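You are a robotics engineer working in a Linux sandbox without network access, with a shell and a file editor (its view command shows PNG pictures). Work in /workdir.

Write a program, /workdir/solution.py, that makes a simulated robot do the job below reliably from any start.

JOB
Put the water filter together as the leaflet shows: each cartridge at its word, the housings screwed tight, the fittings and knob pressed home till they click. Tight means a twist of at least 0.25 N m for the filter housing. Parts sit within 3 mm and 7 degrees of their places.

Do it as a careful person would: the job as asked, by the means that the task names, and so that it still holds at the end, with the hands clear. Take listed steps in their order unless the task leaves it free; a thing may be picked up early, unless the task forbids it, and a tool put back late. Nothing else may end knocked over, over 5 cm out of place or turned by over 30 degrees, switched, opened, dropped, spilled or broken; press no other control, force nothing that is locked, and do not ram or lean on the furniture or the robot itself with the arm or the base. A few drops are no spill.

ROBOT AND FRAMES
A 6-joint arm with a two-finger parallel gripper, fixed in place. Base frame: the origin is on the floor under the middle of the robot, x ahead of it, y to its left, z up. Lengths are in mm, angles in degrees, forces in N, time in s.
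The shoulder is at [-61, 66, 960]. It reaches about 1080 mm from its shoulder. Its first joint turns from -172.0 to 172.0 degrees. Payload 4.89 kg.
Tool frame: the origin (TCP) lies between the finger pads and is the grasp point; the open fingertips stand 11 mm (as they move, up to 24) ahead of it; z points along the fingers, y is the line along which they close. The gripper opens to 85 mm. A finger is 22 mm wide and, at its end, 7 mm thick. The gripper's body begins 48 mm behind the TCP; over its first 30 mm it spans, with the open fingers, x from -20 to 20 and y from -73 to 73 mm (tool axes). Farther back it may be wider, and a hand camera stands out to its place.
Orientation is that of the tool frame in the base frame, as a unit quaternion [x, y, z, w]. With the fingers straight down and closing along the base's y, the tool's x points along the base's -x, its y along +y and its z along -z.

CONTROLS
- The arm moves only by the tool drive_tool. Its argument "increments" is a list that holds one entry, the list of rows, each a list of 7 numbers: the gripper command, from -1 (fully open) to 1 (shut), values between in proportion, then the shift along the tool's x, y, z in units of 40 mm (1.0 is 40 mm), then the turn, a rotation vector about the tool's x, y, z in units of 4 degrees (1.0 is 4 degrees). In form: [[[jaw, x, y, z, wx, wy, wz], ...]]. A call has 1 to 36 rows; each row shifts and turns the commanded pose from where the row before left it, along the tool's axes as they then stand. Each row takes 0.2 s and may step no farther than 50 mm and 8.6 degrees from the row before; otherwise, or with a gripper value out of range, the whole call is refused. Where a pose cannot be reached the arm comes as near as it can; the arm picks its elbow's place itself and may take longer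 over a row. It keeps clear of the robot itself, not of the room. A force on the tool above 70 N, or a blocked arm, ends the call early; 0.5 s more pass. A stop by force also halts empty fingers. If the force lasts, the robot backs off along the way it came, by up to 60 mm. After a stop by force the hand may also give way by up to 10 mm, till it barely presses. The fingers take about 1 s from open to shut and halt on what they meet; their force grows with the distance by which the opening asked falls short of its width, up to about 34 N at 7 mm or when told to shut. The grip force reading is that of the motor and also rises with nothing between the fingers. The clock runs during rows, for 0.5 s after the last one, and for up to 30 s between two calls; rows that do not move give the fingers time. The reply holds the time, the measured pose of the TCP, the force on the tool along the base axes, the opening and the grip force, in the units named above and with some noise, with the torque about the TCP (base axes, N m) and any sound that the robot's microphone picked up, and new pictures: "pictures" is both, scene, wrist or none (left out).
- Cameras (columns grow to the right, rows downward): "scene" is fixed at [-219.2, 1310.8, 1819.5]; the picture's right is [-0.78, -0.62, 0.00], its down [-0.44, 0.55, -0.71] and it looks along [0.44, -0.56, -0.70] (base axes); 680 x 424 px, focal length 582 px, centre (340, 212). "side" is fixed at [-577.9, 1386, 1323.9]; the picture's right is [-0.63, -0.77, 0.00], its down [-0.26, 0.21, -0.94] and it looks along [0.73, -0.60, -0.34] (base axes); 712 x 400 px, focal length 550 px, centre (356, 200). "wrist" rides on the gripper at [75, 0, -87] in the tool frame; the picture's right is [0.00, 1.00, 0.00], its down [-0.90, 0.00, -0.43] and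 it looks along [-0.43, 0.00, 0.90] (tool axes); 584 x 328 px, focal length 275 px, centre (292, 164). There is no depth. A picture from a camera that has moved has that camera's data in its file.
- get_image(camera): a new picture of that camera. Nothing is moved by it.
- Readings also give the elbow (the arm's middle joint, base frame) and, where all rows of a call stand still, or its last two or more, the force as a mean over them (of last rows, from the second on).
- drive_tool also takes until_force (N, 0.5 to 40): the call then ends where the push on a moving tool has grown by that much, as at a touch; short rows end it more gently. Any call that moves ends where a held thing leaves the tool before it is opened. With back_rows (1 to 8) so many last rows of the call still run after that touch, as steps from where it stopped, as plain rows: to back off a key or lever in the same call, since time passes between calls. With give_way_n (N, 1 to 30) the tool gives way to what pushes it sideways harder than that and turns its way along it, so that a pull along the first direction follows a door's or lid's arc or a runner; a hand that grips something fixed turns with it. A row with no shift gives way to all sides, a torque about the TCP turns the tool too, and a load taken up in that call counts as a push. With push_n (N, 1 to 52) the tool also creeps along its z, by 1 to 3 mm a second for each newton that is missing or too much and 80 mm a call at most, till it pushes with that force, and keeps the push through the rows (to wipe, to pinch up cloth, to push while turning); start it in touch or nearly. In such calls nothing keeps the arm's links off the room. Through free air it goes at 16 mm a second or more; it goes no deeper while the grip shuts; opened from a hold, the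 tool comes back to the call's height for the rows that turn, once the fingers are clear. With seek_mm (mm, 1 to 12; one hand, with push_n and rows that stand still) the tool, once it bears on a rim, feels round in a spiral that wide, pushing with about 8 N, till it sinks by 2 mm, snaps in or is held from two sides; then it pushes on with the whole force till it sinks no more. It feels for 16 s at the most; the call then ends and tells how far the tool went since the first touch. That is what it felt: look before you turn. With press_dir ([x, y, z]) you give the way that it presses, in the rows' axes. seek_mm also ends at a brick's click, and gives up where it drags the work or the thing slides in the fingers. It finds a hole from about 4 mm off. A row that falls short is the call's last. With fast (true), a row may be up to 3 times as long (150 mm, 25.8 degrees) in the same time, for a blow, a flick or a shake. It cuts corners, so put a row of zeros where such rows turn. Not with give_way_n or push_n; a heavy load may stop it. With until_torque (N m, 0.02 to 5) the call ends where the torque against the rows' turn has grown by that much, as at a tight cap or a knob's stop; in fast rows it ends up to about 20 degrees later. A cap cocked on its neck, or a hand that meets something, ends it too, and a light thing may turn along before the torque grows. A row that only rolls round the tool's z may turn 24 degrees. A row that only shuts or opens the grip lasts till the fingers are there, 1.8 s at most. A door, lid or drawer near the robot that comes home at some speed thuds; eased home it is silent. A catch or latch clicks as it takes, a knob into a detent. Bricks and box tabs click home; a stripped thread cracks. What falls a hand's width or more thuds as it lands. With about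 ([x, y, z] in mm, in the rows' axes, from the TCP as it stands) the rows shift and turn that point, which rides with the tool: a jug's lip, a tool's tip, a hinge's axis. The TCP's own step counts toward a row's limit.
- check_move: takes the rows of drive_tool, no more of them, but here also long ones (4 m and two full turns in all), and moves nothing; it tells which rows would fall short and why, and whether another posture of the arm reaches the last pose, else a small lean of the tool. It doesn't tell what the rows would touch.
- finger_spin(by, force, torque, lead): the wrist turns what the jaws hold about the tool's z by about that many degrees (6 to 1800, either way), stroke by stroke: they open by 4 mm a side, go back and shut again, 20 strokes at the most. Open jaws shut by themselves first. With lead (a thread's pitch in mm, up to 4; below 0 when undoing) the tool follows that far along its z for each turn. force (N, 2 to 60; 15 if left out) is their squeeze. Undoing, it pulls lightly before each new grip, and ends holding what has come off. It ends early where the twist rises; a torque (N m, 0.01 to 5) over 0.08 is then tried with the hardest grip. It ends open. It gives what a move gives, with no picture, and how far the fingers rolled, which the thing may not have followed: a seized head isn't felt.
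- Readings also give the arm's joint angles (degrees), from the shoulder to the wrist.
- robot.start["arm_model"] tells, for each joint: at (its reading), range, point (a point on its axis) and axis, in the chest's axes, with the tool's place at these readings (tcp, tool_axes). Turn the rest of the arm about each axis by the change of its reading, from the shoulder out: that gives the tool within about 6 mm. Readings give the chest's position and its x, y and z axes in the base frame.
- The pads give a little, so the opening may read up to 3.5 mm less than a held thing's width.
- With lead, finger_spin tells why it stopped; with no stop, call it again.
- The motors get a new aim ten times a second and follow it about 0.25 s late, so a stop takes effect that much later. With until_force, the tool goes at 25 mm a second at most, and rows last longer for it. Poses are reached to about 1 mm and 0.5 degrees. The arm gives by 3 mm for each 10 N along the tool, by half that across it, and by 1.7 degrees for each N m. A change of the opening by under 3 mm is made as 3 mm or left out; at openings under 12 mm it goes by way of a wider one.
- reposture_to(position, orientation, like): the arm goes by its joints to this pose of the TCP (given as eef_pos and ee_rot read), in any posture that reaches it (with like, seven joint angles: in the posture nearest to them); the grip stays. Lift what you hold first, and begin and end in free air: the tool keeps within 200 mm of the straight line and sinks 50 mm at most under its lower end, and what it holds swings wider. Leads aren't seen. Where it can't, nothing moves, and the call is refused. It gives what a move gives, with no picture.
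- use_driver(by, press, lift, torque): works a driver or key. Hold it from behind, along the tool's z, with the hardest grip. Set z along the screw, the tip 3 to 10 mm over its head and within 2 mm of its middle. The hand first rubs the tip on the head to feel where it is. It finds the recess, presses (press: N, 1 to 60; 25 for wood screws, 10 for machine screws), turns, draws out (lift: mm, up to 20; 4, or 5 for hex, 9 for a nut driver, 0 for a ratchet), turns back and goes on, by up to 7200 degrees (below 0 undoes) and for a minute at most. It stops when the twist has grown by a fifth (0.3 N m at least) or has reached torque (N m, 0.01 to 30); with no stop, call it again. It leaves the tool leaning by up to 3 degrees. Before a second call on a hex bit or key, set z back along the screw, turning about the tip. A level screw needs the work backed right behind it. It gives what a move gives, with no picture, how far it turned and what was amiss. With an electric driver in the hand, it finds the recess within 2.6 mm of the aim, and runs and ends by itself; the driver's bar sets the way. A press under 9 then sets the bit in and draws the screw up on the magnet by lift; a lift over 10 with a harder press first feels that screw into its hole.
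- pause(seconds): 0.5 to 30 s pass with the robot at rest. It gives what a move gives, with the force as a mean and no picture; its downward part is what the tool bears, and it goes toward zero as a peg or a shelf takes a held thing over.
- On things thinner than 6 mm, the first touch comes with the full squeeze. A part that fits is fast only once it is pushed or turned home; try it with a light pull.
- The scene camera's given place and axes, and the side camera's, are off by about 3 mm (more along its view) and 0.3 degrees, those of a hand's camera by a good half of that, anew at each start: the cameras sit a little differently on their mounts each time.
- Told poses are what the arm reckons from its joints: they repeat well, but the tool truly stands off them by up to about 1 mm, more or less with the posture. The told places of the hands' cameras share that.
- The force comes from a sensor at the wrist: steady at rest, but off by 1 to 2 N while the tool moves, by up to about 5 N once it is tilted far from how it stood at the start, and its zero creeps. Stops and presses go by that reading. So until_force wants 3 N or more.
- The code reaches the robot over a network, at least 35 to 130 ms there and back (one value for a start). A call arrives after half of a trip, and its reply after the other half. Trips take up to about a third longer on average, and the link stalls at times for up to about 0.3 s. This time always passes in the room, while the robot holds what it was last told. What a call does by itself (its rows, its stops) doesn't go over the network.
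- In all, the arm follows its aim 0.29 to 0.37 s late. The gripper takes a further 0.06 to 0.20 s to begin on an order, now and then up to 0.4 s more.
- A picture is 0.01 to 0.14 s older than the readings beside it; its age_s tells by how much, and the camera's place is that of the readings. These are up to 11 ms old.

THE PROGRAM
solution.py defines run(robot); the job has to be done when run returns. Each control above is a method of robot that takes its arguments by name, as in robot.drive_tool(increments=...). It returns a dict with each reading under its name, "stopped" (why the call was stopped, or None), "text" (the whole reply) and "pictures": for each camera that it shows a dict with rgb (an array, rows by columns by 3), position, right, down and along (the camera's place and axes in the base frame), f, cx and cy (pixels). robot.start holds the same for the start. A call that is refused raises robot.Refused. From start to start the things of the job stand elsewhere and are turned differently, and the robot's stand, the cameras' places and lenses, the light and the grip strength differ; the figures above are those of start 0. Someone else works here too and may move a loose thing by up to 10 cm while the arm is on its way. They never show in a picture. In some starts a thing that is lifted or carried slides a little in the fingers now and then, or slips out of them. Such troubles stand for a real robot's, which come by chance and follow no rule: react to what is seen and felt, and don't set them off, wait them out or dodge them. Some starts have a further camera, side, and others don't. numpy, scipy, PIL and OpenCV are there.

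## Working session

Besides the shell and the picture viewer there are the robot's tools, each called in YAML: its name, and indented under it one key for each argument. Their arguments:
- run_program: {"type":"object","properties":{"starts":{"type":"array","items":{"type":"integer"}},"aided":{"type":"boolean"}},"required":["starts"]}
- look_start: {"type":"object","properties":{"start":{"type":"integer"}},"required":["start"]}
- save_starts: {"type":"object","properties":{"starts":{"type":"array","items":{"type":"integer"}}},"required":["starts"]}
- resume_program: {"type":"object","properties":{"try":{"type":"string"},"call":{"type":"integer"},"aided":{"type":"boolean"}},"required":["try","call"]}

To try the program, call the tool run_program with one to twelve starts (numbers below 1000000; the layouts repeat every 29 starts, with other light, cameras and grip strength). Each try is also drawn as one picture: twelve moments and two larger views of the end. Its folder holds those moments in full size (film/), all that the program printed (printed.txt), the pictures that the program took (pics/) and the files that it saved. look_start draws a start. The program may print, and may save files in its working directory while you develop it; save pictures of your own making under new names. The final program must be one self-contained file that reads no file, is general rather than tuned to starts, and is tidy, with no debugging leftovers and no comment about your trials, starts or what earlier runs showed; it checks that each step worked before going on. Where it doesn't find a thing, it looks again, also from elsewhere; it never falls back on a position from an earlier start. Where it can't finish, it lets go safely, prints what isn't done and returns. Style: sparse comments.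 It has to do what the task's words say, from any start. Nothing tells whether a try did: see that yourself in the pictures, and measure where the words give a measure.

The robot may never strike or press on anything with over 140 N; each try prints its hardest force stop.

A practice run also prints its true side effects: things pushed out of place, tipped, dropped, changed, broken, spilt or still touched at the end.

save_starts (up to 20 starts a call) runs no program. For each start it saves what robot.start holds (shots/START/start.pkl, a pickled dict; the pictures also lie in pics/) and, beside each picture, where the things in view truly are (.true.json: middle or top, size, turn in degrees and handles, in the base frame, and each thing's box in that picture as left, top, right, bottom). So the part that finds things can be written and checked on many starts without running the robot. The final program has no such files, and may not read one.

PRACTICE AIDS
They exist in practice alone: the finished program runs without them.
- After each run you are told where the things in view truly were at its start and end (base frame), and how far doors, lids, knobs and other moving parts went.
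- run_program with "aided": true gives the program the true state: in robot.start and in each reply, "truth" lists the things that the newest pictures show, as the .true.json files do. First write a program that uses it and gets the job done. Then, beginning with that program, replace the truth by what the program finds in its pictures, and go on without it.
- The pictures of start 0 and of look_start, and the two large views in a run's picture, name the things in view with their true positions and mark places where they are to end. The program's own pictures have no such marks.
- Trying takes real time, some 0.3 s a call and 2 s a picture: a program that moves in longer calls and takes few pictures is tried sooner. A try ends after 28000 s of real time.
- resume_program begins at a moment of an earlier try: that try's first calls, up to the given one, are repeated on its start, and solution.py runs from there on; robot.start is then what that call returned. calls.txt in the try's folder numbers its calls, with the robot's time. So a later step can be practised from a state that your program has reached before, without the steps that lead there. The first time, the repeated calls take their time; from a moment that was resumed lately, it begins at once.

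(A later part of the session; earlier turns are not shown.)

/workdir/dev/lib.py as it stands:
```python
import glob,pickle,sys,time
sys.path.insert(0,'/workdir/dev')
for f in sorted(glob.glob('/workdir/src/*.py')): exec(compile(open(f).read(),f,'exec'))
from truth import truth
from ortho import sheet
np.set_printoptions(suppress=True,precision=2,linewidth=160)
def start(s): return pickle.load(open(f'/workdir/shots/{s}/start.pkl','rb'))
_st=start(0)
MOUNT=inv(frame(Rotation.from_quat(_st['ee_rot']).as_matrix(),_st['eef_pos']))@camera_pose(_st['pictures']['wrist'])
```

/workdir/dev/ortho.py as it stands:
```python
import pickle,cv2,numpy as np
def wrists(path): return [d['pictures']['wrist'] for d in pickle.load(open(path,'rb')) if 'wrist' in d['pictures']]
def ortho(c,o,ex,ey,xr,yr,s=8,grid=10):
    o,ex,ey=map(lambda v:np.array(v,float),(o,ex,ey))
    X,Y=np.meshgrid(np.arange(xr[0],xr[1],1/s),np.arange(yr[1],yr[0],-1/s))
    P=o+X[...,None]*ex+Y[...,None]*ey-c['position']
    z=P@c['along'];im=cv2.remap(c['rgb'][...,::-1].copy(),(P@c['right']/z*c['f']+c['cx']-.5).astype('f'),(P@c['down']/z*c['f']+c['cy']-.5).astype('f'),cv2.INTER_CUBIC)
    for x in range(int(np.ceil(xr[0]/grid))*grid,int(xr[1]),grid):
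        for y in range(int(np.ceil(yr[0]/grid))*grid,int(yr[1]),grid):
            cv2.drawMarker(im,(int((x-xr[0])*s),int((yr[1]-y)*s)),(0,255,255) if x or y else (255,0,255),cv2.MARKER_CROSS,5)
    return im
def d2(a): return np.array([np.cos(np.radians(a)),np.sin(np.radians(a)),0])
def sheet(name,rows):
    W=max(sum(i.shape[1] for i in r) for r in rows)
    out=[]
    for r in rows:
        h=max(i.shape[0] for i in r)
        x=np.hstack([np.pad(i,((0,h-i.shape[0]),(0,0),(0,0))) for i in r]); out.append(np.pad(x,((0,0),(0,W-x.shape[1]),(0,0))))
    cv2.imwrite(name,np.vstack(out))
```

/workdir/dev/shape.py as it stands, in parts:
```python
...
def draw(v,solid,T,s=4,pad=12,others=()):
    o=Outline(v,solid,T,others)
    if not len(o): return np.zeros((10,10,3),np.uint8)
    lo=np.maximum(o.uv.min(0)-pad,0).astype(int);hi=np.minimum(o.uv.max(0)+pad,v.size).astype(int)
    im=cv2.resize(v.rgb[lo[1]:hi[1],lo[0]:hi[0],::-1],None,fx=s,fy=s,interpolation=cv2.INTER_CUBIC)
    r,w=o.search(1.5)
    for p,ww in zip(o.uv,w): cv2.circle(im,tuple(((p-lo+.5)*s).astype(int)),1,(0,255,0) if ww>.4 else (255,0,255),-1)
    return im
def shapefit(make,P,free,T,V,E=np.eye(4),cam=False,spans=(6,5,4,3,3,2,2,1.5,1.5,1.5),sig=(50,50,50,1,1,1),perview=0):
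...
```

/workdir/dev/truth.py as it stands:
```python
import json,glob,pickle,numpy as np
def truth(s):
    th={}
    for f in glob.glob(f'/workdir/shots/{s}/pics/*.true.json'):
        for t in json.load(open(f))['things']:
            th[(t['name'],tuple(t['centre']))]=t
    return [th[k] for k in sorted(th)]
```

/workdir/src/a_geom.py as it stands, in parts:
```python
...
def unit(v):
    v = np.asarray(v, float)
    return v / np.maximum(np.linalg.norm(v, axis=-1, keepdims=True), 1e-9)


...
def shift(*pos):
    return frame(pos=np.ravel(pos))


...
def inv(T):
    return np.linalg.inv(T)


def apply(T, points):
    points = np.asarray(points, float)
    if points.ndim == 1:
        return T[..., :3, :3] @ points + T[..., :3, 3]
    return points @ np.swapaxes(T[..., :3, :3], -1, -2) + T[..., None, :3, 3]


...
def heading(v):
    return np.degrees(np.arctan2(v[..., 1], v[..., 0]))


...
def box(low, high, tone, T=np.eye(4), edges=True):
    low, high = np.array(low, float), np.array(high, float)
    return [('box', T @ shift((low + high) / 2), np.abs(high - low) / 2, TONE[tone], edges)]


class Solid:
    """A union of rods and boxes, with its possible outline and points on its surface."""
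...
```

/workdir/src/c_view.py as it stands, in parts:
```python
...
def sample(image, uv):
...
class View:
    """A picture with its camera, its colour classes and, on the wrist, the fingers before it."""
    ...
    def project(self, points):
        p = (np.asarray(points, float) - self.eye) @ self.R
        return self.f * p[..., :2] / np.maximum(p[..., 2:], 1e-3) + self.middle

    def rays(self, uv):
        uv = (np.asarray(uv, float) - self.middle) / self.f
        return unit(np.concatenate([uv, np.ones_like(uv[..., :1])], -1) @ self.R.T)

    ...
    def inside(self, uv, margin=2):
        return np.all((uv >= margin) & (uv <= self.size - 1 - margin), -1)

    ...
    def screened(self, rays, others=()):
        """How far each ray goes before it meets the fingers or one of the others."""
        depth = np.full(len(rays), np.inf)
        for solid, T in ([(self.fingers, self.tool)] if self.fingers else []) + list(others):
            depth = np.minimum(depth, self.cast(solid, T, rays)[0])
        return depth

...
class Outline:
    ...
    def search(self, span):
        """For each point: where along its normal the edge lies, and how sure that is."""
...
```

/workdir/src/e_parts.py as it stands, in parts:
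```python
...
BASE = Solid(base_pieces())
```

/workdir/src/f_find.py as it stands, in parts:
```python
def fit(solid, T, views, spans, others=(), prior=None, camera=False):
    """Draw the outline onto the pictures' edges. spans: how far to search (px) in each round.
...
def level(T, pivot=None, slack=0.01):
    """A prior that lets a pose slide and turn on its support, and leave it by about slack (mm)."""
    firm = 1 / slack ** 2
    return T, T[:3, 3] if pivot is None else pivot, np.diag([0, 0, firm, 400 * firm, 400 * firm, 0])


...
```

View /workdir/dev/m1.png

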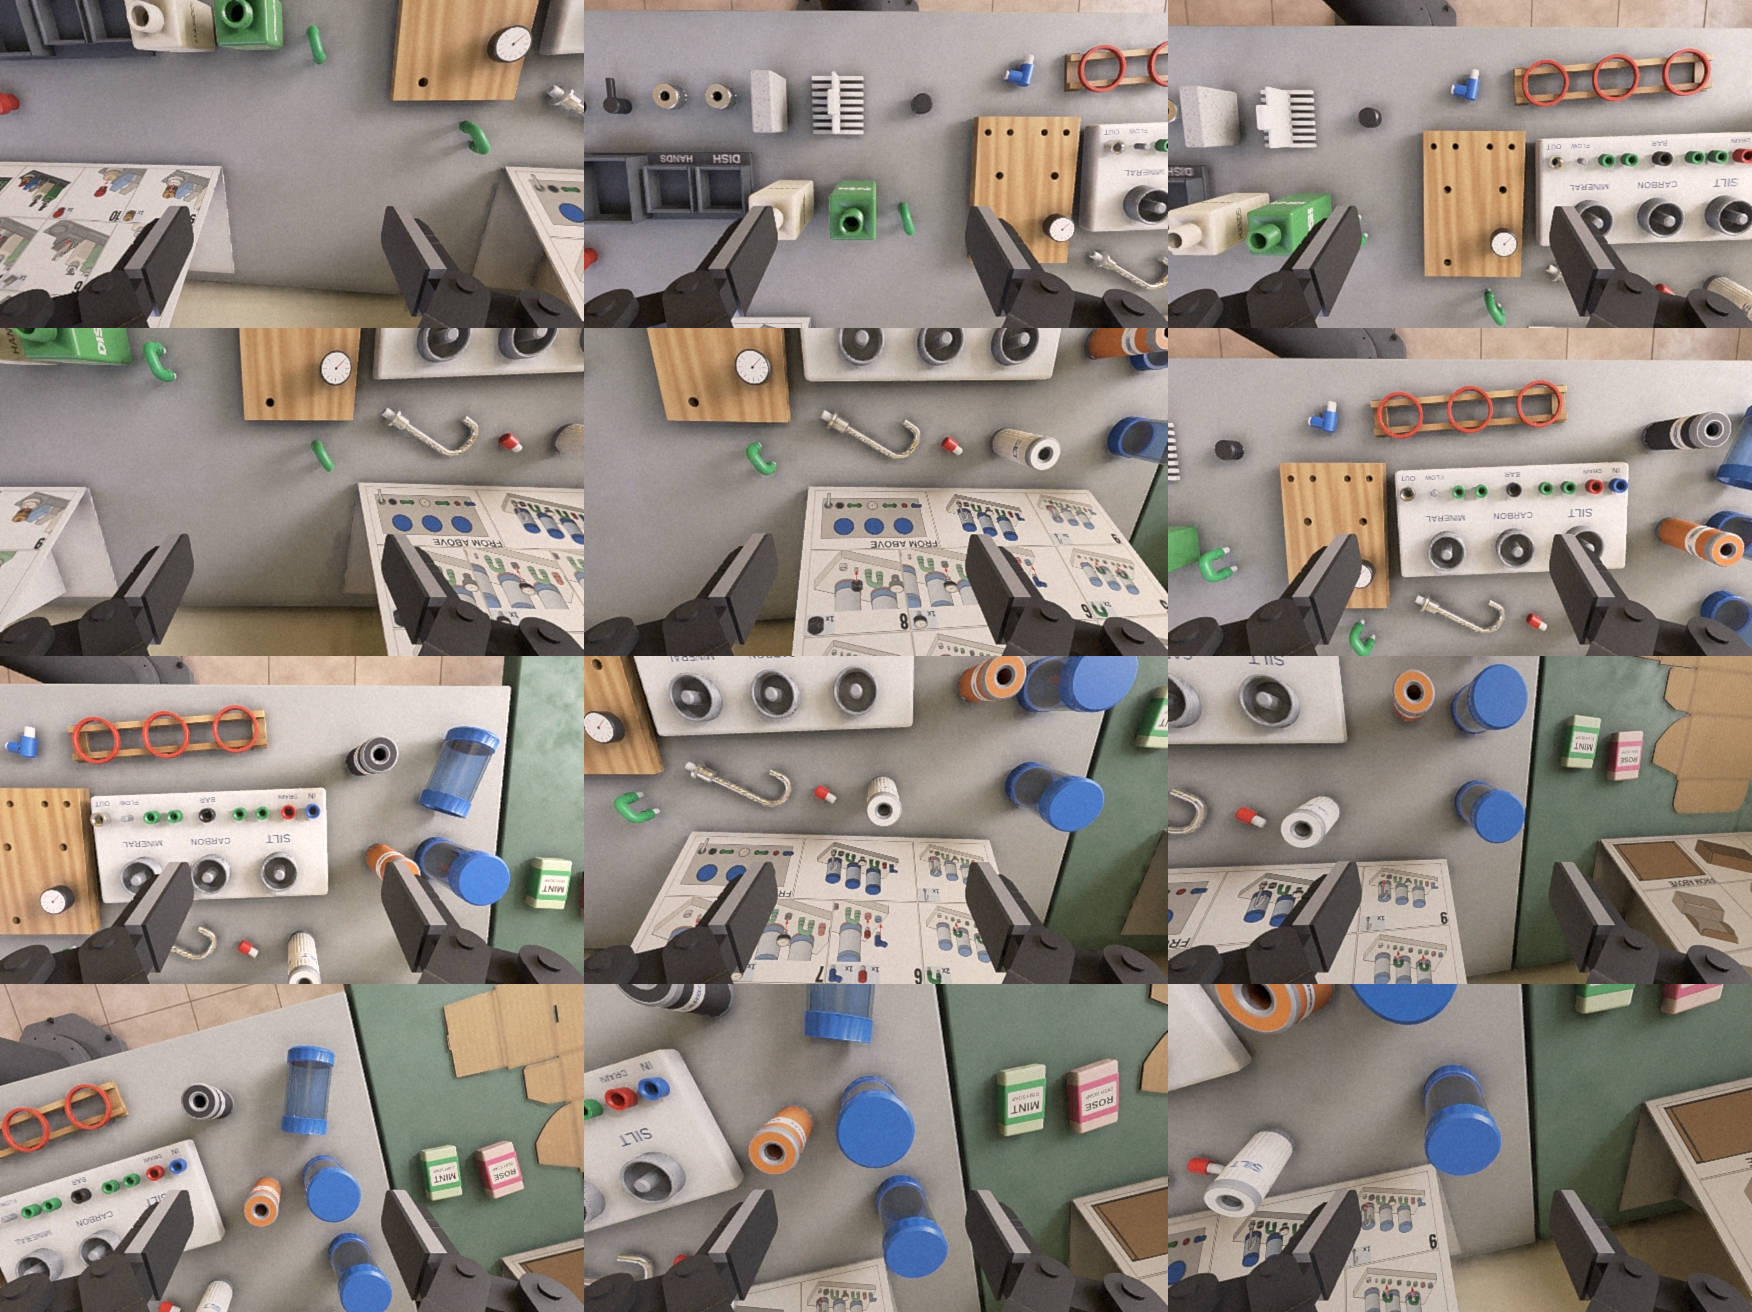

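run_program:
  starts: [41,50,54,56,38,49,43,45]
  aided: true

```text
start 41: the program ran to its end; ended at 39 s after 21 calls; force stops 0; side effects: none; picture: runs/017_start41/film.png
truly, at the start (base frame, mm): filter base middle [510.0, -477.0, 767.0], turned -180.0 degrees; housing seal middle [556.0, -336.0, 755.0], turned 178.0 degrees; silt cartridge middle [620.0, -624.0, 783.0], turned 121.0 degrees; housing seal middle [468.0, -333.0, 755.0], turned 178.0 degrees; carbon cartridge middle [699.0, -333.0, 783.0], turned -7.0 degrees; housing seal middle [380.0, -330.0, 755.0], turned 178.0 degrees; mineral cartridge middle [714.0, -451.0, 783.0], turned 179.0 degrees; link tube middle [219.0, -292.0, 763.0], turned -166.0 degrees; link tube middle [134.0, -424.0, 763.0], turned -174.0 degrees; filter housing middle [772.0, -378.0, 789.0], turned 175.0 degrees; filter housing middle [799.0, -504.0, 768.0], turned 116.0 degrees; filter housing middle [730.0, -600.0, 768.0], turned 67.0 degrees; inlet elbow middle [188.0, -631.0, 748.0], turned 141.0 degrees; drain stopper middle [413.0, -587.0, 748.0], turned 140.0 degrees; pressure gauge middle [524.0, -600.0, 758.0], turned -175.0 degrees; filter spout middle [334.0, -562.0, 749.0], turned 124.0 degrees
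truly, at the end (base frame, mm): filter base middle [510.0, -477.0, 767.0], turned -180.0 degrees; housing seal middle [556.0, -336.0, 755.0], turned 178.0 degrees; silt cartridge middle [620.0, -624.0, 783.0], turned 121.0 degrees; housing seal middle [468.0, -333.0, 755.0], turned 178.0 degrees; carbon cartridge middle [699.0, -333.0, 783.0], turned -7.0 degrees; housing seal middle [380.0, -330.0, 755.0], turned 178.0 degrees; mineral cartridge middle [714.0, -451.0, 783.0], turned 179.0 degrees; link tube middle [219.0, -292.0, 763.0], turned -166.0 degrees; link tube middle [134.0, -424.0, 763.0], turned -174.0 degrees; filter housing middle [772.0, -378.0, 789.0], turned 175.0 degrees; filter housing middle [799.0, -504.0, 768.0], turned 116.0 degrees; filter housing middle [730.0, -600.0, 768.0], turned 67.0 degrees; inlet elbow middle [188.0, -631.0, 748.0], turned 141.0 degrees; drain stopper middle [413.0, -587.0, 748.0], turned 140.0 degrees; pressure gauge middle [524.0, -600.0, 758.0], turned -175.0 degrees; filter spout middle [334.0, -562.0, 749.0], turned 124.0 degrees

start 50: the program ran to its end; ended at 46 s after 21 calls; force stops 0; side effects: none; picture: runs/017_start50/film.png
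truly, at the start (base frame, mm): filter base middle [560.0, -527.0, 767.0], turned -180.0 degrees; housing seal middle [648.0, -383.0, 755.0], turned -180.0 degrees; silt cartridge middle [766.0, -656.0, 783.0], turned -87.0 degrees; housing seal middle [560.0, -383.0, 755.0], turned -180.0 degrees; carbon cartridge middle [749.0, -475.0, 783.0], turned 15.0 degrees; housing seal middle [472.0, -383.0, 755.0], turned -180.0 degrees; mineral cartridge middle [757.0, -555.0, 783.0], turned 166.0 degrees; link tube middle [337.0, -651.0, 763.0], turned 32.0 degrees; link tube middle [226.0, -508.0, 763.0], turned 80.0 degrees; filter housing middle [844.0, -409.0, 768.0], turned -165.0 degrees; filter housing middle [840.0, -563.0, 768.0], turned -172.0 degrees; filter housing middle [870.0, -688.0, 768.0], turned 73.0 degrees; inlet elbow middle [302.0, -338.0, 748.0], turned -10.0 degrees; drain stopper middle [233.0, -553.0, 748.0], turned -91.0 degrees; pressure gauge middle [452.0, -651.0, 758.0], turned 137.0 degrees; filter spout middle [383.0, -324.0, 744.0], turned 86.0 degrees
truly, at the end (base frame, mm): filter base middle [560.0, -527.0, 767.0], turned -180.0 degrees; housing seal middle [648.0, -383.0, 755.0], turned -180.0 degrees; silt cartridge middle [766.0, -656.0, 783.0], turned -87.0 degrees; housing seal middle [560.0, -383.0, 755.0], turned -180.0 degrees; carbon cartridge middle [749.0, -475.0, 783.0], turned 15.0 degrees; housing seal middle [472.0, -383.0, 755.0], turned -180.0 degrees; mineral cartridge middle [757.0, -555.0, 783.0], turned 166.0 degrees; link tube middle [337.0, -651.0, 763.0], turned 32.0 degrees; link tube middle [226.0, -508.0, 763.0], turned 80.0 degrees; filter housing middle [844.0, -409.0, 768.0], turned -165.0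 degrees; filter housing middle [840.0, -563.0, 768.0], turned -172.0 degrees; filter housing middle [870.0, -688.0, 768.0], turned 73.0 degrees; inlet elbow middle [302.0, -338.0, 748.0], turned -10.0 degrees; drain stopper middle [233.0, -553.0, 748.0], turned -91.0 degrees; pressure gauge middle [452.0, -651.0, 758.0], turned 137.0 degrees; filter spout middle [383.0, -324.0, 744.0], turned 86.0 degrees

start 54: the program ran to its end; ended at 43 s after 21 calls; force stops 0; side effects: none; picture: runs/017_start54/film.png
truly, at the start (base frame, mm): filter base middle [512.0, -569.0, 767.0], turned -176.0 degrees; housing seal middle [602.0, -435.0, 755.0], turned 175.0 degrees; silt cartridge middle [640.0, -714.0, 783.0], turned -10.0 degrees; housing seal middle [514.0, -427.0, 755.0], turned 175.0 degrees; carbon cartridge middle [713.0, -437.0, 783.0], turned -160.0 degrees; housing seal middle [427.0, -419.0, 755.0], turned 175.0 degrees; mineral cartridge middle [717.0, -690.0, 783.0], turned -88.0 degrees; link tube middle [162.0, -636.0, 747.0], turned -21.0 degrees; link tube middle [360.0, -385.0, 763.0], turned 97.0 degrees; filter housing middle [816.0, -484.0, 768.0], turned 46.0 degrees; filter housing middle [734.0, -606.0, 768.0], turned -167.0 degrees; filter housing middle [809.0, -729.0, 768.0], turned -57.0 degrees; inlet elbow middle [196.0, -724.0, 748.0], turned -126.0 degrees; drain stopper middle [127.0, -538.0, 748.0], turned 93.0 degrees; pressure gauge middle [181.0, -431.0, 758.0], turned -89.0 degrees; filter spout middle [359.0, -743.0, 749.0], turned 115.0 degrees
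truly, at the end (base frame, mm): filter base middle [512.0, -569.0, 767.0], turned -176.0 degrees; housing seal middle [602.0, -435.0, 755.0], turned 175.0 degrees; silt cartridge middle [640.0, -714.0, 783.0], turned -10.0 degrees; housing seal middle [514.0, -427.0, 755.0], turned 175.0 degrees; carbon cartridge middle [713.0, -437.0, 783.0], turned -160.0 degrees; housing seal middle [427.0, -419.0, 755.0], turned 175.0 degrees; mineral cartridge middle [717.0, -690.0, 783.0], turned -88.0 degrees; link tube middle [162.0, -636.0, 747.0], turned -21.0 degrees; link tube middle [360.0, -385.0, 763.0], turned 97.0 degrees; filter housing middle [816.0, -484.0, 768.0], turned 46.0 degrees; filter housing middle [734.0, -606.0, 768.0], turned -167.0 degrees; filter housing middle [809.0, -729.0, 768.0], turned -57.0 degrees; inlet elbow middle [196.0, -724.0, 748.0], turned -126.0 degrees; drain stopper middle [127.0, -538.0, 748.0], turned 93.0 degrees; pressure gauge middle [181.0, -431.0, 758.0], turned -89.0 degrees; filter spout middle [359.0, -743.0, 749.0], turned 115.0 degrees

start 56: the program ran to its end; ended at 44 s after 21 calls; force stops 0; side effects: none; picture: runs/017_start56/film.png
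truly, at the start (base frame, mm): filter base middle [520.0, -474.0, 767.0], turned 179.0 degrees; housing seal middle [608.0, -335.0, 755.0], turned -178.0 degrees; silt cartridge middle [581.0, -634.0, 783.0], turned -27.0 degrees; housing seal middle [520.0, -338.0, 755.0], turned -178.0 degrees; carbon cartridge middle [705.0, -345.0, 783.0], turned 169.0 degrees; housing seal middle [432.0, -342.0, 755.0], turned -178.0 degrees; mineral cartridge middle [714.0, -469.0, 783.0], turned 62.0 degrees; link tube middle [388.0, -601.0, 763.0], turned -114.0 degrees; link tube middle [328.0, -626.0, 763.0], turned -167.0 degrees; filter housing middle [815.0, -393.0, 768.0], turned 141.0 degrees; filter housing middle [788.0, -500.0, 789.0], turned -178.0 degrees; filter housing middle [735.0, -621.0, 768.0], turned 11.0 degrees; inlet elbow middle [221.0, -658.0, 748.0], turned 19.0 degrees; drain stopper middle [115.0, -356.0, 748.0], turned 105.0 degrees; pressure gauge middle [294.0, -332.0, 758.0], turned -135.0 degrees; filter spout middle [369.0, -461.0, 768.0], turned 13.0 degrees
truly, at the end (base frame, mm): filter base middle [520.0, -474.0, 767.0], turned 179.0 degrees; housing seal middle [608.0, -335.0, 755.0], turned -178.0 degrees; silt cartridge middle [581.0, -634.0, 783.0], turned -27.0 degrees; housing seal middle [520.0, -338.0, 755.0], turned -178.0 degrees; carbon cartridge middle [705.0, -345.0, 783.0], turned 169.0 degrees; housing seal middle [432.0, -342.0, 755.0], turned -178.0 degrees; mineral cartridge middle [714.0, -469.0, 783.0], turned 62.0 degrees; link tube middle [388.0, -601.0, 763.0], turned -114.0 degrees; link tube middle [328.0, -626.0, 763.0], turned -167.0 degrees; filter housing middle [815.0, -393.0, 768.0], turned 141.0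 degrees; filter housing middle [788.0, -500.0, 789.0], turned -178.0 degrees; filter housing middle [735.0, -621.0, 768.0], turned 11.0 degrees; inlet elbow middle [221.0, -658.0, 748.0], turned 19.0 degrees; drain stopper middle [115.0, -356.0, 748.0], turned 105.0 degrees; pressure gauge middle [294.0, -332.0, 758.0], turned -135.0 degrees; filter spout middle [369.0, -461.0, 768.0], turned 13.0 degrees

start 38: the program ran to its end; ended at 42 s after 20 calls; force stops 0; side effects: none; picture: runs/017_start38/film.png
truly, at the start (base frame, mm): filter base middle [462.0, -497.0, 767.0], turned 179.0 degrees; housing seal middle [553.0, -365.0, 755.0], turned 167.0 degrees; silt cartridge middle [629.0, -616.0, 783.0], turned -118.0 degrees; housing seal middle [468.0, -344.0, 755.0], turned 167.0 degrees; carbon cartridge middle [653.0, -339.0, 783.0], turned -3.0 degrees; housing seal middle [382.0, -324.0, 755.0], turned 167.0 degrees; mineral cartridge middle [671.0, -483.0, 783.0], turned 175.0 degrees; link tube middle [91.0, -419.0, 763.0], turned 112.0 degrees; link tube middle [359.0, -638.0, 763.0], turned -6.0 degrees; filter housing middle [746.0, -360.0, 768.0], turned -46.0 degrees; filter housing middle [766.0, -484.0, 768.0], turned 23.0 degrees; filter housing middle [751.0, -614.0, 768.0], turned 125.0 degrees; inlet elbow middle [74.0, -487.0, 748.0], turned -5.0 degrees; drain stopper middle [178.0, -331.0, 748.0], turned -141.0 degrees; pressure gauge middle [147.0, -635.0, 758.0], turned -47.0 degrees; filter spout middle [142.0, -744.0, 749.0], turned 162.0 degrees
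truly, at the end (base frame, mm): filter base middle [462.0, -497.0, 767.0], turned 179.0 degrees; housing seal middle [553.0, -365.0, 755.0], turned 167.0 degrees; silt cartridge middle [629.0, -616.0, 783.0], turned -118.0 degrees; housing seal middle [468.0, -344.0, 755.0], turned 167.0 degrees; carbon cartridge middle [653.0, -339.0, 783.0], turned -3.0 degrees; housing seal middle [382.0, -324.0, 755.0], turned 167.0 degrees; mineral cartridge middle [671.0, -483.0, 783.0], turned 175.0 degrees; link tube middle [91.0, -419.0, 763.0], turned 112.0 degrees; link tube middle [359.0, -638.0, 763.0], turned -6.0 degrees; filter housing middle [746.0, -360.0, 768.0], turned -46.0 degrees; filter housing middle [766.0, -484.0, 768.0], turned 23.0 degrees; filter housing middle [751.0, -614.0, 768.0], turned 125.0 degrees; inlet elbow middle [74.0, -487.0, 748.0], turned -5.0 degrees; drain stopper middle [178.0, -331.0, 748.0], turned -141.0 degrees; pressure gauge middle [147.0, -635.0, 758.0], turned -47.0 degrees; filter spout middle [142.0, -744.0, 749.0], turned 162.0 degrees
none filter spout

start 49: the program ran to its end; ended at 41 s after 21 calls; force stops 0; side effects: none; picture: runs/017_start49/film.png
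truly, at the start (base frame, mm): filter base middle [442.0, -570.0, 767.0], turned 179.0 degrees; housing seal middle [614.0, -412.0, 755.0], turned 179.0 degrees; silt cartridge middle [629.0, -721.0, 783.0], turned 108.0 degrees; housing seal middle [526.0, -410.0, 755.0], turned 179.0 degrees; carbon cartridge middle [638.0, -515.0, 783.0], turned -22.0 degrees; housing seal middle [438.0, -408.0, 755.0], turned 179.0 degrees; mineral cartridge middle [674.0, -603.0, 783.0], turned 162.0 degrees; link tube middle [83.0, -522.0, 763.0], turned -156.0 degrees; link tube middle [238.0, -721.0, 763.0], turned -40.0 degrees; filter housing middle [726.0, -438.0, 789.0], turned -178.0 degrees; filter housing middle [768.0, -535.0, 789.0], turned 178.0 degrees; filter housing middle [734.0, -721.0, 789.0], turned -149.0 degrees; inlet elbow middle [101.0, -587.0, 748.0], turned -167.0 degrees; drain stopper middle [234.0, -395.0, 748.0], turned -39.0 degrees; pressure gauge middle [344.0, -418.0, 758.0], turned -132.0 degrees; filter spout middle [156.0, -785.0, 749.0], turned 67.0 degrees
truly, at the end (base frame, mm): filter base middle [442.0, -570.0, 767.0], turned 179.0 degrees; housing seal middle [614.0, -412.0, 755.0], turned 179.0 degrees; silt cartridge middle [629.0, -721.0, 783.0], turned 108.0 degrees; housing seal middle [526.0, -410.0, 755.0], turned 179.0 degrees; carbon cartridge middle [638.0, -515.0, 783.0], turned -22.0 degrees; housing seal middle [438.0, -408.0, 755.0], turned 179.0 degrees; mineral cartridge middle [674.0, -603.0, 783.0], turned 162.0 degrees; link tube middle [83.0, -522.0, 763.0], turned -156.0 degrees; link tube middle [238.0, -721.0, 763.0], turned -40.0 degrees; filter housing middle [726.0, -438.0, 789.0], turned -178.0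 degrees; filter housing middle [768.0, -535.0, 789.0], turned 178.0 degrees; filter housing middle [734.0, -721.0, 789.0], turned -149.0 degrees; inlet elbow middle [101.0, -587.0, 748.0], turned -167.0 degrees; drain stopper middle [234.0, -395.0, 748.0], turned -39.0 degrees; pressure gauge middle [344.0, -418.0, 758.0], turned -132.0 degrees; filter spout middle [156.0, -785.0, 749.0], turned 67.0 degrees

start 43: the program ran to its end; ended at 48 s after 20 calls; force stops 0; side effects: none; picture: runs/017_start43/film.png
truly, at the start (base frame, mm): filter base middle [528.0, -552.0, 767.0], turned -180.0 degrees; housing seal middle [614.0, -411.0, 755.0], turned -176.0 degrees; silt cartridge middle [732.0, -697.0, 783.0], turned -94.0 degrees; housing seal middle [526.0, -417.0, 755.0], turned -176.0 degrees; carbon cartridge middle [707.0, -429.0, 783.0], turned 167.0 degrees; housing seal middle [439.0, -424.0, 755.0], turned -176.0 degrees; mineral cartridge middle [747.0, -586.0, 783.0], turned -8.0 degrees; link tube middle [321.0, -703.0, 763.0], turned 45.0 degrees; link tube middle [268.0, -870.0, 763.0], turned -90.0 degrees; filter housing middle [802.0, -441.0, 768.0], turned -35.0 degrees; filter housing middle [858.0, -593.0, 768.0], turned -34.0 degrees; filter housing middle [836.0, -696.0, 768.0], turned -159.0 degrees; inlet elbow middle [121.0, -638.0, 748.0], turned 80.0 degrees; drain stopper middle [206.0, -725.0, 748.0], turned 142.0 degrees; pressure gauge middle [410.0, -664.0, 758.0], turned -14.0 degrees; filter spout middle [245.0, -432.0, 749.0], turned 4.0 degrees
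truly, at the end (base frame, mm): filter base middle [528.0, -552.0, 767.0], turned -180.0 degrees; housing seal middle [614.0, -411.0, 755.0], turned -176.0 degrees; silt cartridge middle [732.0, -697.0, 783.0], turned -94.0 degrees; housing seal middle [526.0, -417.0, 755.0], turned -176.0 degrees; carbon cartridge middle [707.0, -429.0, 783.0], turned 167.0 degrees; housing seal middle [439.0, -424.0, 755.0], turned -176.0 degrees; mineral cartridge middle [747.0, -586.0, 783.0], turned -8.0 degrees; link tube middle [321.0, -703.0, 763.0], turned 45.0 degrees; link tube middle [268.0, -870.0, 763.0], turned -90.0 degrees; filter housing middle [802.0, -441.0, 768.0], turned -35.0 degrees; filter housing middle [858.0, -593.0, 768.0], turned -34.0 degrees; filter housing middle [836.0, -696.0, 768.0], turned -159.0 degrees; inlet elbow middle [121.0, -638.0, 748.0], turned 80.0 degrees; drain stopper middle [206.0, -725.0, 748.0], turned 142.0 degrees; pressure gauge middle [410.0, -664.0, 758.0], turned -14.0 degrees; filter spout middle [245.0, -432.0, 749.0], turned 4.0 degrees
none link tube

start 45: the program ran to its end; ended at 45 s after 21 calls; force stops 0; side effects: none; picture: runs/017_start45/film.png
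truly, at the start (base frame, mm): filter base middle [547.0, -457.0, 767.0], turned 180.0 degrees; housing seal middle [625.0, -329.0, 755.0], turned -177.0 degrees; silt cartridge middle [612.0, -595.0, 783.0], turned 106.0 degrees; housing seal middle [537.0, -334.0, 755.0], turned -177.0 degrees; carbon cartridge middle [765.0, -355.0, 783.0], turned 104.0 degrees; housing seal middle [449.0, -338.0, 755.0], turned -177.0 degrees; mineral cartridge middle [751.0, -483.0, 783.0], turned -70.0 degrees; link tube middle [263.0, -307.0, 763.0], turned 26.0 degrees; link tube middle [205.0, -383.0, 763.0], turned 38.0 degrees; filter housing middle [852.0, -325.0, 789.0], turned -165.0 degrees; filter housing middle [856.0, -500.0, 768.0], turned 116.0 degrees; filter housing middle [851.0, -659.0, 768.0], turned -147.0 degrees; inlet elbow middle [260.0, -649.0, 748.0], turned -23.0 degrees; drain stopper middle [515.0, -636.0, 748.0], turned -146.0 degrees; pressure gauge middle [442.0, -574.0, 758.0], turned -143.0 degrees; filter spout middle [186.0, -521.0, 749.0], turned 62.0 degrees
truly, at the end (base frame, mm): filter base middle [547.0, -457.0, 767.0], turned 180.0 degrees; housing seal middle [625.0, -329.0, 755.0], turned -177.0 degrees; silt cartridge middle [612.0, -595.0, 783.0], turned 106.0 degrees; housing seal middle [537.0, -334.0, 755.0], turned -177.0 degrees; carbon cartridge middle [765.0, -355.0, 783.0], turned 104.0 degrees; housing seal middle [449.0, -338.0, 755.0], turned -177.0 degrees; mineral cartridge middle [751.0, -483.0, 783.0], turned -70.0 degrees; link tube middle [263.0, -307.0, 763.0], turned 26.0 degrees; link tube middle [205.0, -383.0, 763.0], turned 38.0 degrees; filter housing middle [852.0, -325.0, 789.0], turned -165.0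 degrees; filter housing middle [856.0, -500.0, 768.0], turned 116.0 degrees; filter housing middle [851.0, -659.0, 768.0], turned -147.0 degrees; inlet elbow middle [260.0, -649.0, 748.0], turned -23.0 degrees; drain stopper middle [515.0, -636.0, 748.0], turned -146.0 degrees; pressure gauge middle [442.0, -574.0, 758.0], turned -143.0 degrees; filter spout middle [186.0, -521.0, 749.0], turned 62.0 degrees
```

```bash
cd /workdir && cat > dev/v3.py <<'EOF'
from lib import *
import re
SURV={int(re.search(r'start(\d+)',p).group(1)):p for p in sorted(glob.glob('/workdir/runs/01[5-9]_start*/survey.pkl'))}
def survey(n):
    d=pickle.load(open(SURV[n],'rb'))
    return d,[View(l['pic'],MOUNT,l['opening']) for l in d['log']]
def mosaic(views,B,z=0,xr=(-420,620),yr=(-260,360),s=1.):
    x,y=np.meshgrid(np.arange(*xr,1/s),np.arange(yr[1],yr[0],-1/s))
    P=apply(B,np.stack([x,y,0*x+z],-1).reshape(-1,3)).reshape(x.shape+(3,))
    best=np.full(x.shape,-1.);im=np.zeros(x.shape+(3,),np.uint8)
    for v in views:
        uv=v.project(P);mask=finger_mask(v)
        q=unit(v.eye-P)[...,2]*v.inside(uv)*(sample(mask,uv)<.01)
        c=sample(v.rgb,uv);m=(q>best)&(q>0);im[m]=c[m][:,::-1];best[m]=q[m]
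    return im
def finger_mask(v):
    u=np.stack(np.meshgrid(np.arange(0,v.size[0],4)+1.5,np.arange(0,v.size[1],4)+1.5),-1)
    m=np.isfinite(v.screened(v.rays(u.reshape(-1,2)))).reshape(u.shape[:2]).astype('f')
    return cv2.resize(cv2.dilate(m,np.ones((3,3))),tuple(v.size))
if __name__=='__main__':
    ims=[]
    for n in eval(sys.argv[1]):
        d,V=survey(n);B=fit(BASE,d['B'],V,(8,6,4,3,2,2,1.5,1.5),prior=level(d['B']),camera=True)
        print(n,B[:3,3],heading(B[:3,0]).round(2),V[0].error[:3,3],Rotation.from_matrix(V[0].error[:3,:3]).as_rotvec(degrees=True),V[0].f)
        im=mosaic(V[:10],B,s=.85);cv2.putText(im,str(n%29),(5,25),0,.9,(0,255,255),2);ims.append(im)
    sheet('dev/m1.png',[ims[i:i+2] for i in range(0,len(ims),2)])
EOF
rm -f dev/m1.png; python3 dev/v3.py "[41,50,54,56,38,49]"
```

```text
41 [ 510.62 -477.27  740.  ] -179.93 [ 1.73  0.81 -0.66] [-0.06 -0.22 -0.18] 274.7
50 [ 565.69 -525.97  740.  ] 180.0 [-1.26 -2.   -0.89] [-0.11  0.17 -0.14] 274.7
54 [ 511.76 -568.09  740.  ] -176.19 [1.24 0.67 1.52] [ 0.04 -0.16  0.17] 274.7
56 [ 520.23 -473.32  740.  ] 179.5 [-0.47  1.31 -0.92] [-0.06 -0.08 -0.08] 274.7
38 [ 462.17 -497.    740.  ] 178.61 [ 0.72  0.2  -2.94] [ 0.3   0.34 -0.02] 274.7
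49 [ 441.12 -569.36  740.  ] 179.31 [-1.67  1.64  2.83] [-0.07 -0.18  0.  ] 274.7
```

View /workdir/dev/m1.png

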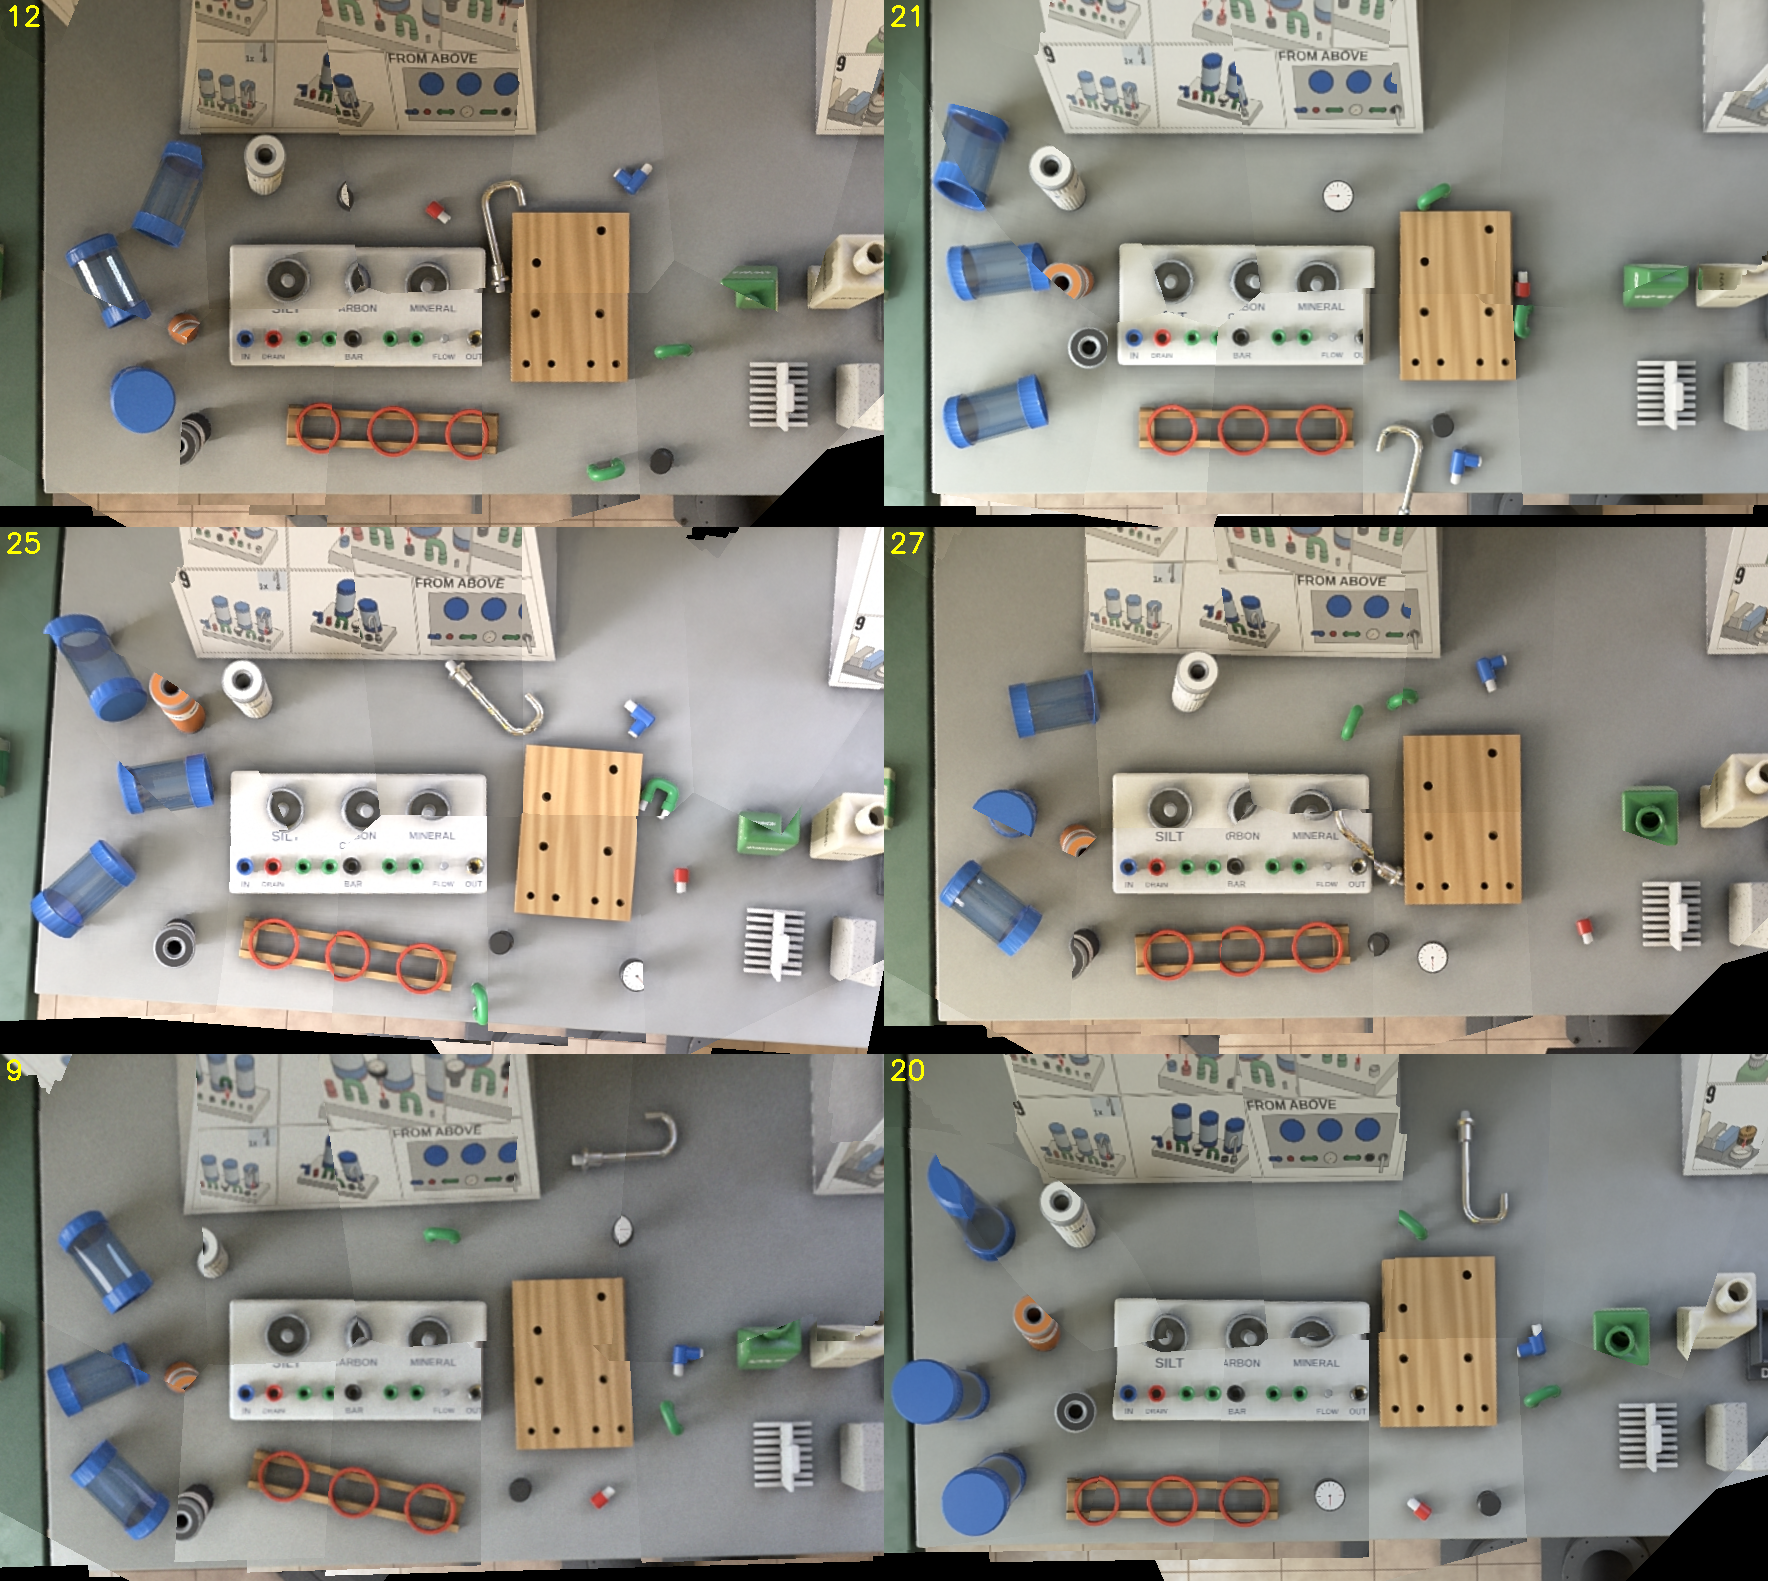

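```bash
cd /workdir && cat > dev/s3.py <<'EOF'
from v3 import *
import shape
from shape import draw,shapefit
d,V=survey(36);B=fit(BASE,d['B'],V,(8,6,4,3,2,2,1.5,1.5),prior=level(d['B']),camera=True);E=V[0].error
print(B[:3,3],E[:3,3])
ims=[]
for z in (0,10,20):
    im=mosaic(V[:10],B,z=z,xr=(-200,340),yr=(-220,130),s=1.6);ims.append(im)
def block(a,b,h): return Solid(box((-a,-b,0),(a,b,h),'wood'))
P,T,_=shapefit(block,dict(a=62,b=92,h=20),['a','b','h'],B@shift(225,15,0),V,E=E,sig=(50,50,1e-3,1e-5,1e-5,1),spans=(12,10,8,6,5,4,3,3,2,2,1.5,1.5))
print(inv(B)@T)
r2=[draw(V[i],block(**P),T,2) for i in (2,5,3,17)]
sheet('dev/m1.png',[ims[:2],r2,[V[i].rgb[...,::-1] for i in (17,19,20)],[V[i].rgb[...,::-1] for i in (13,14,16)]])
EOF
rm -f dev/m1.png; python3 dev/s3.py
```

```text
[412.32 488.69 740.  ] [-0.76  0.98 -1.21]
n 364 mad 0.22 pos [436.21 256.53 740.02] eul [-89.94  -0.    -0.01]
{'a': 64.82, 'b': 98.28, 'h': 19.74}
[[  1.     0.04   0.   232.92]
 [ -0.04   1.     0.    14.62]
 [ -0.    -0.     1.    -0.  ]
 [  0.     0.     0.     1.  ]]
```

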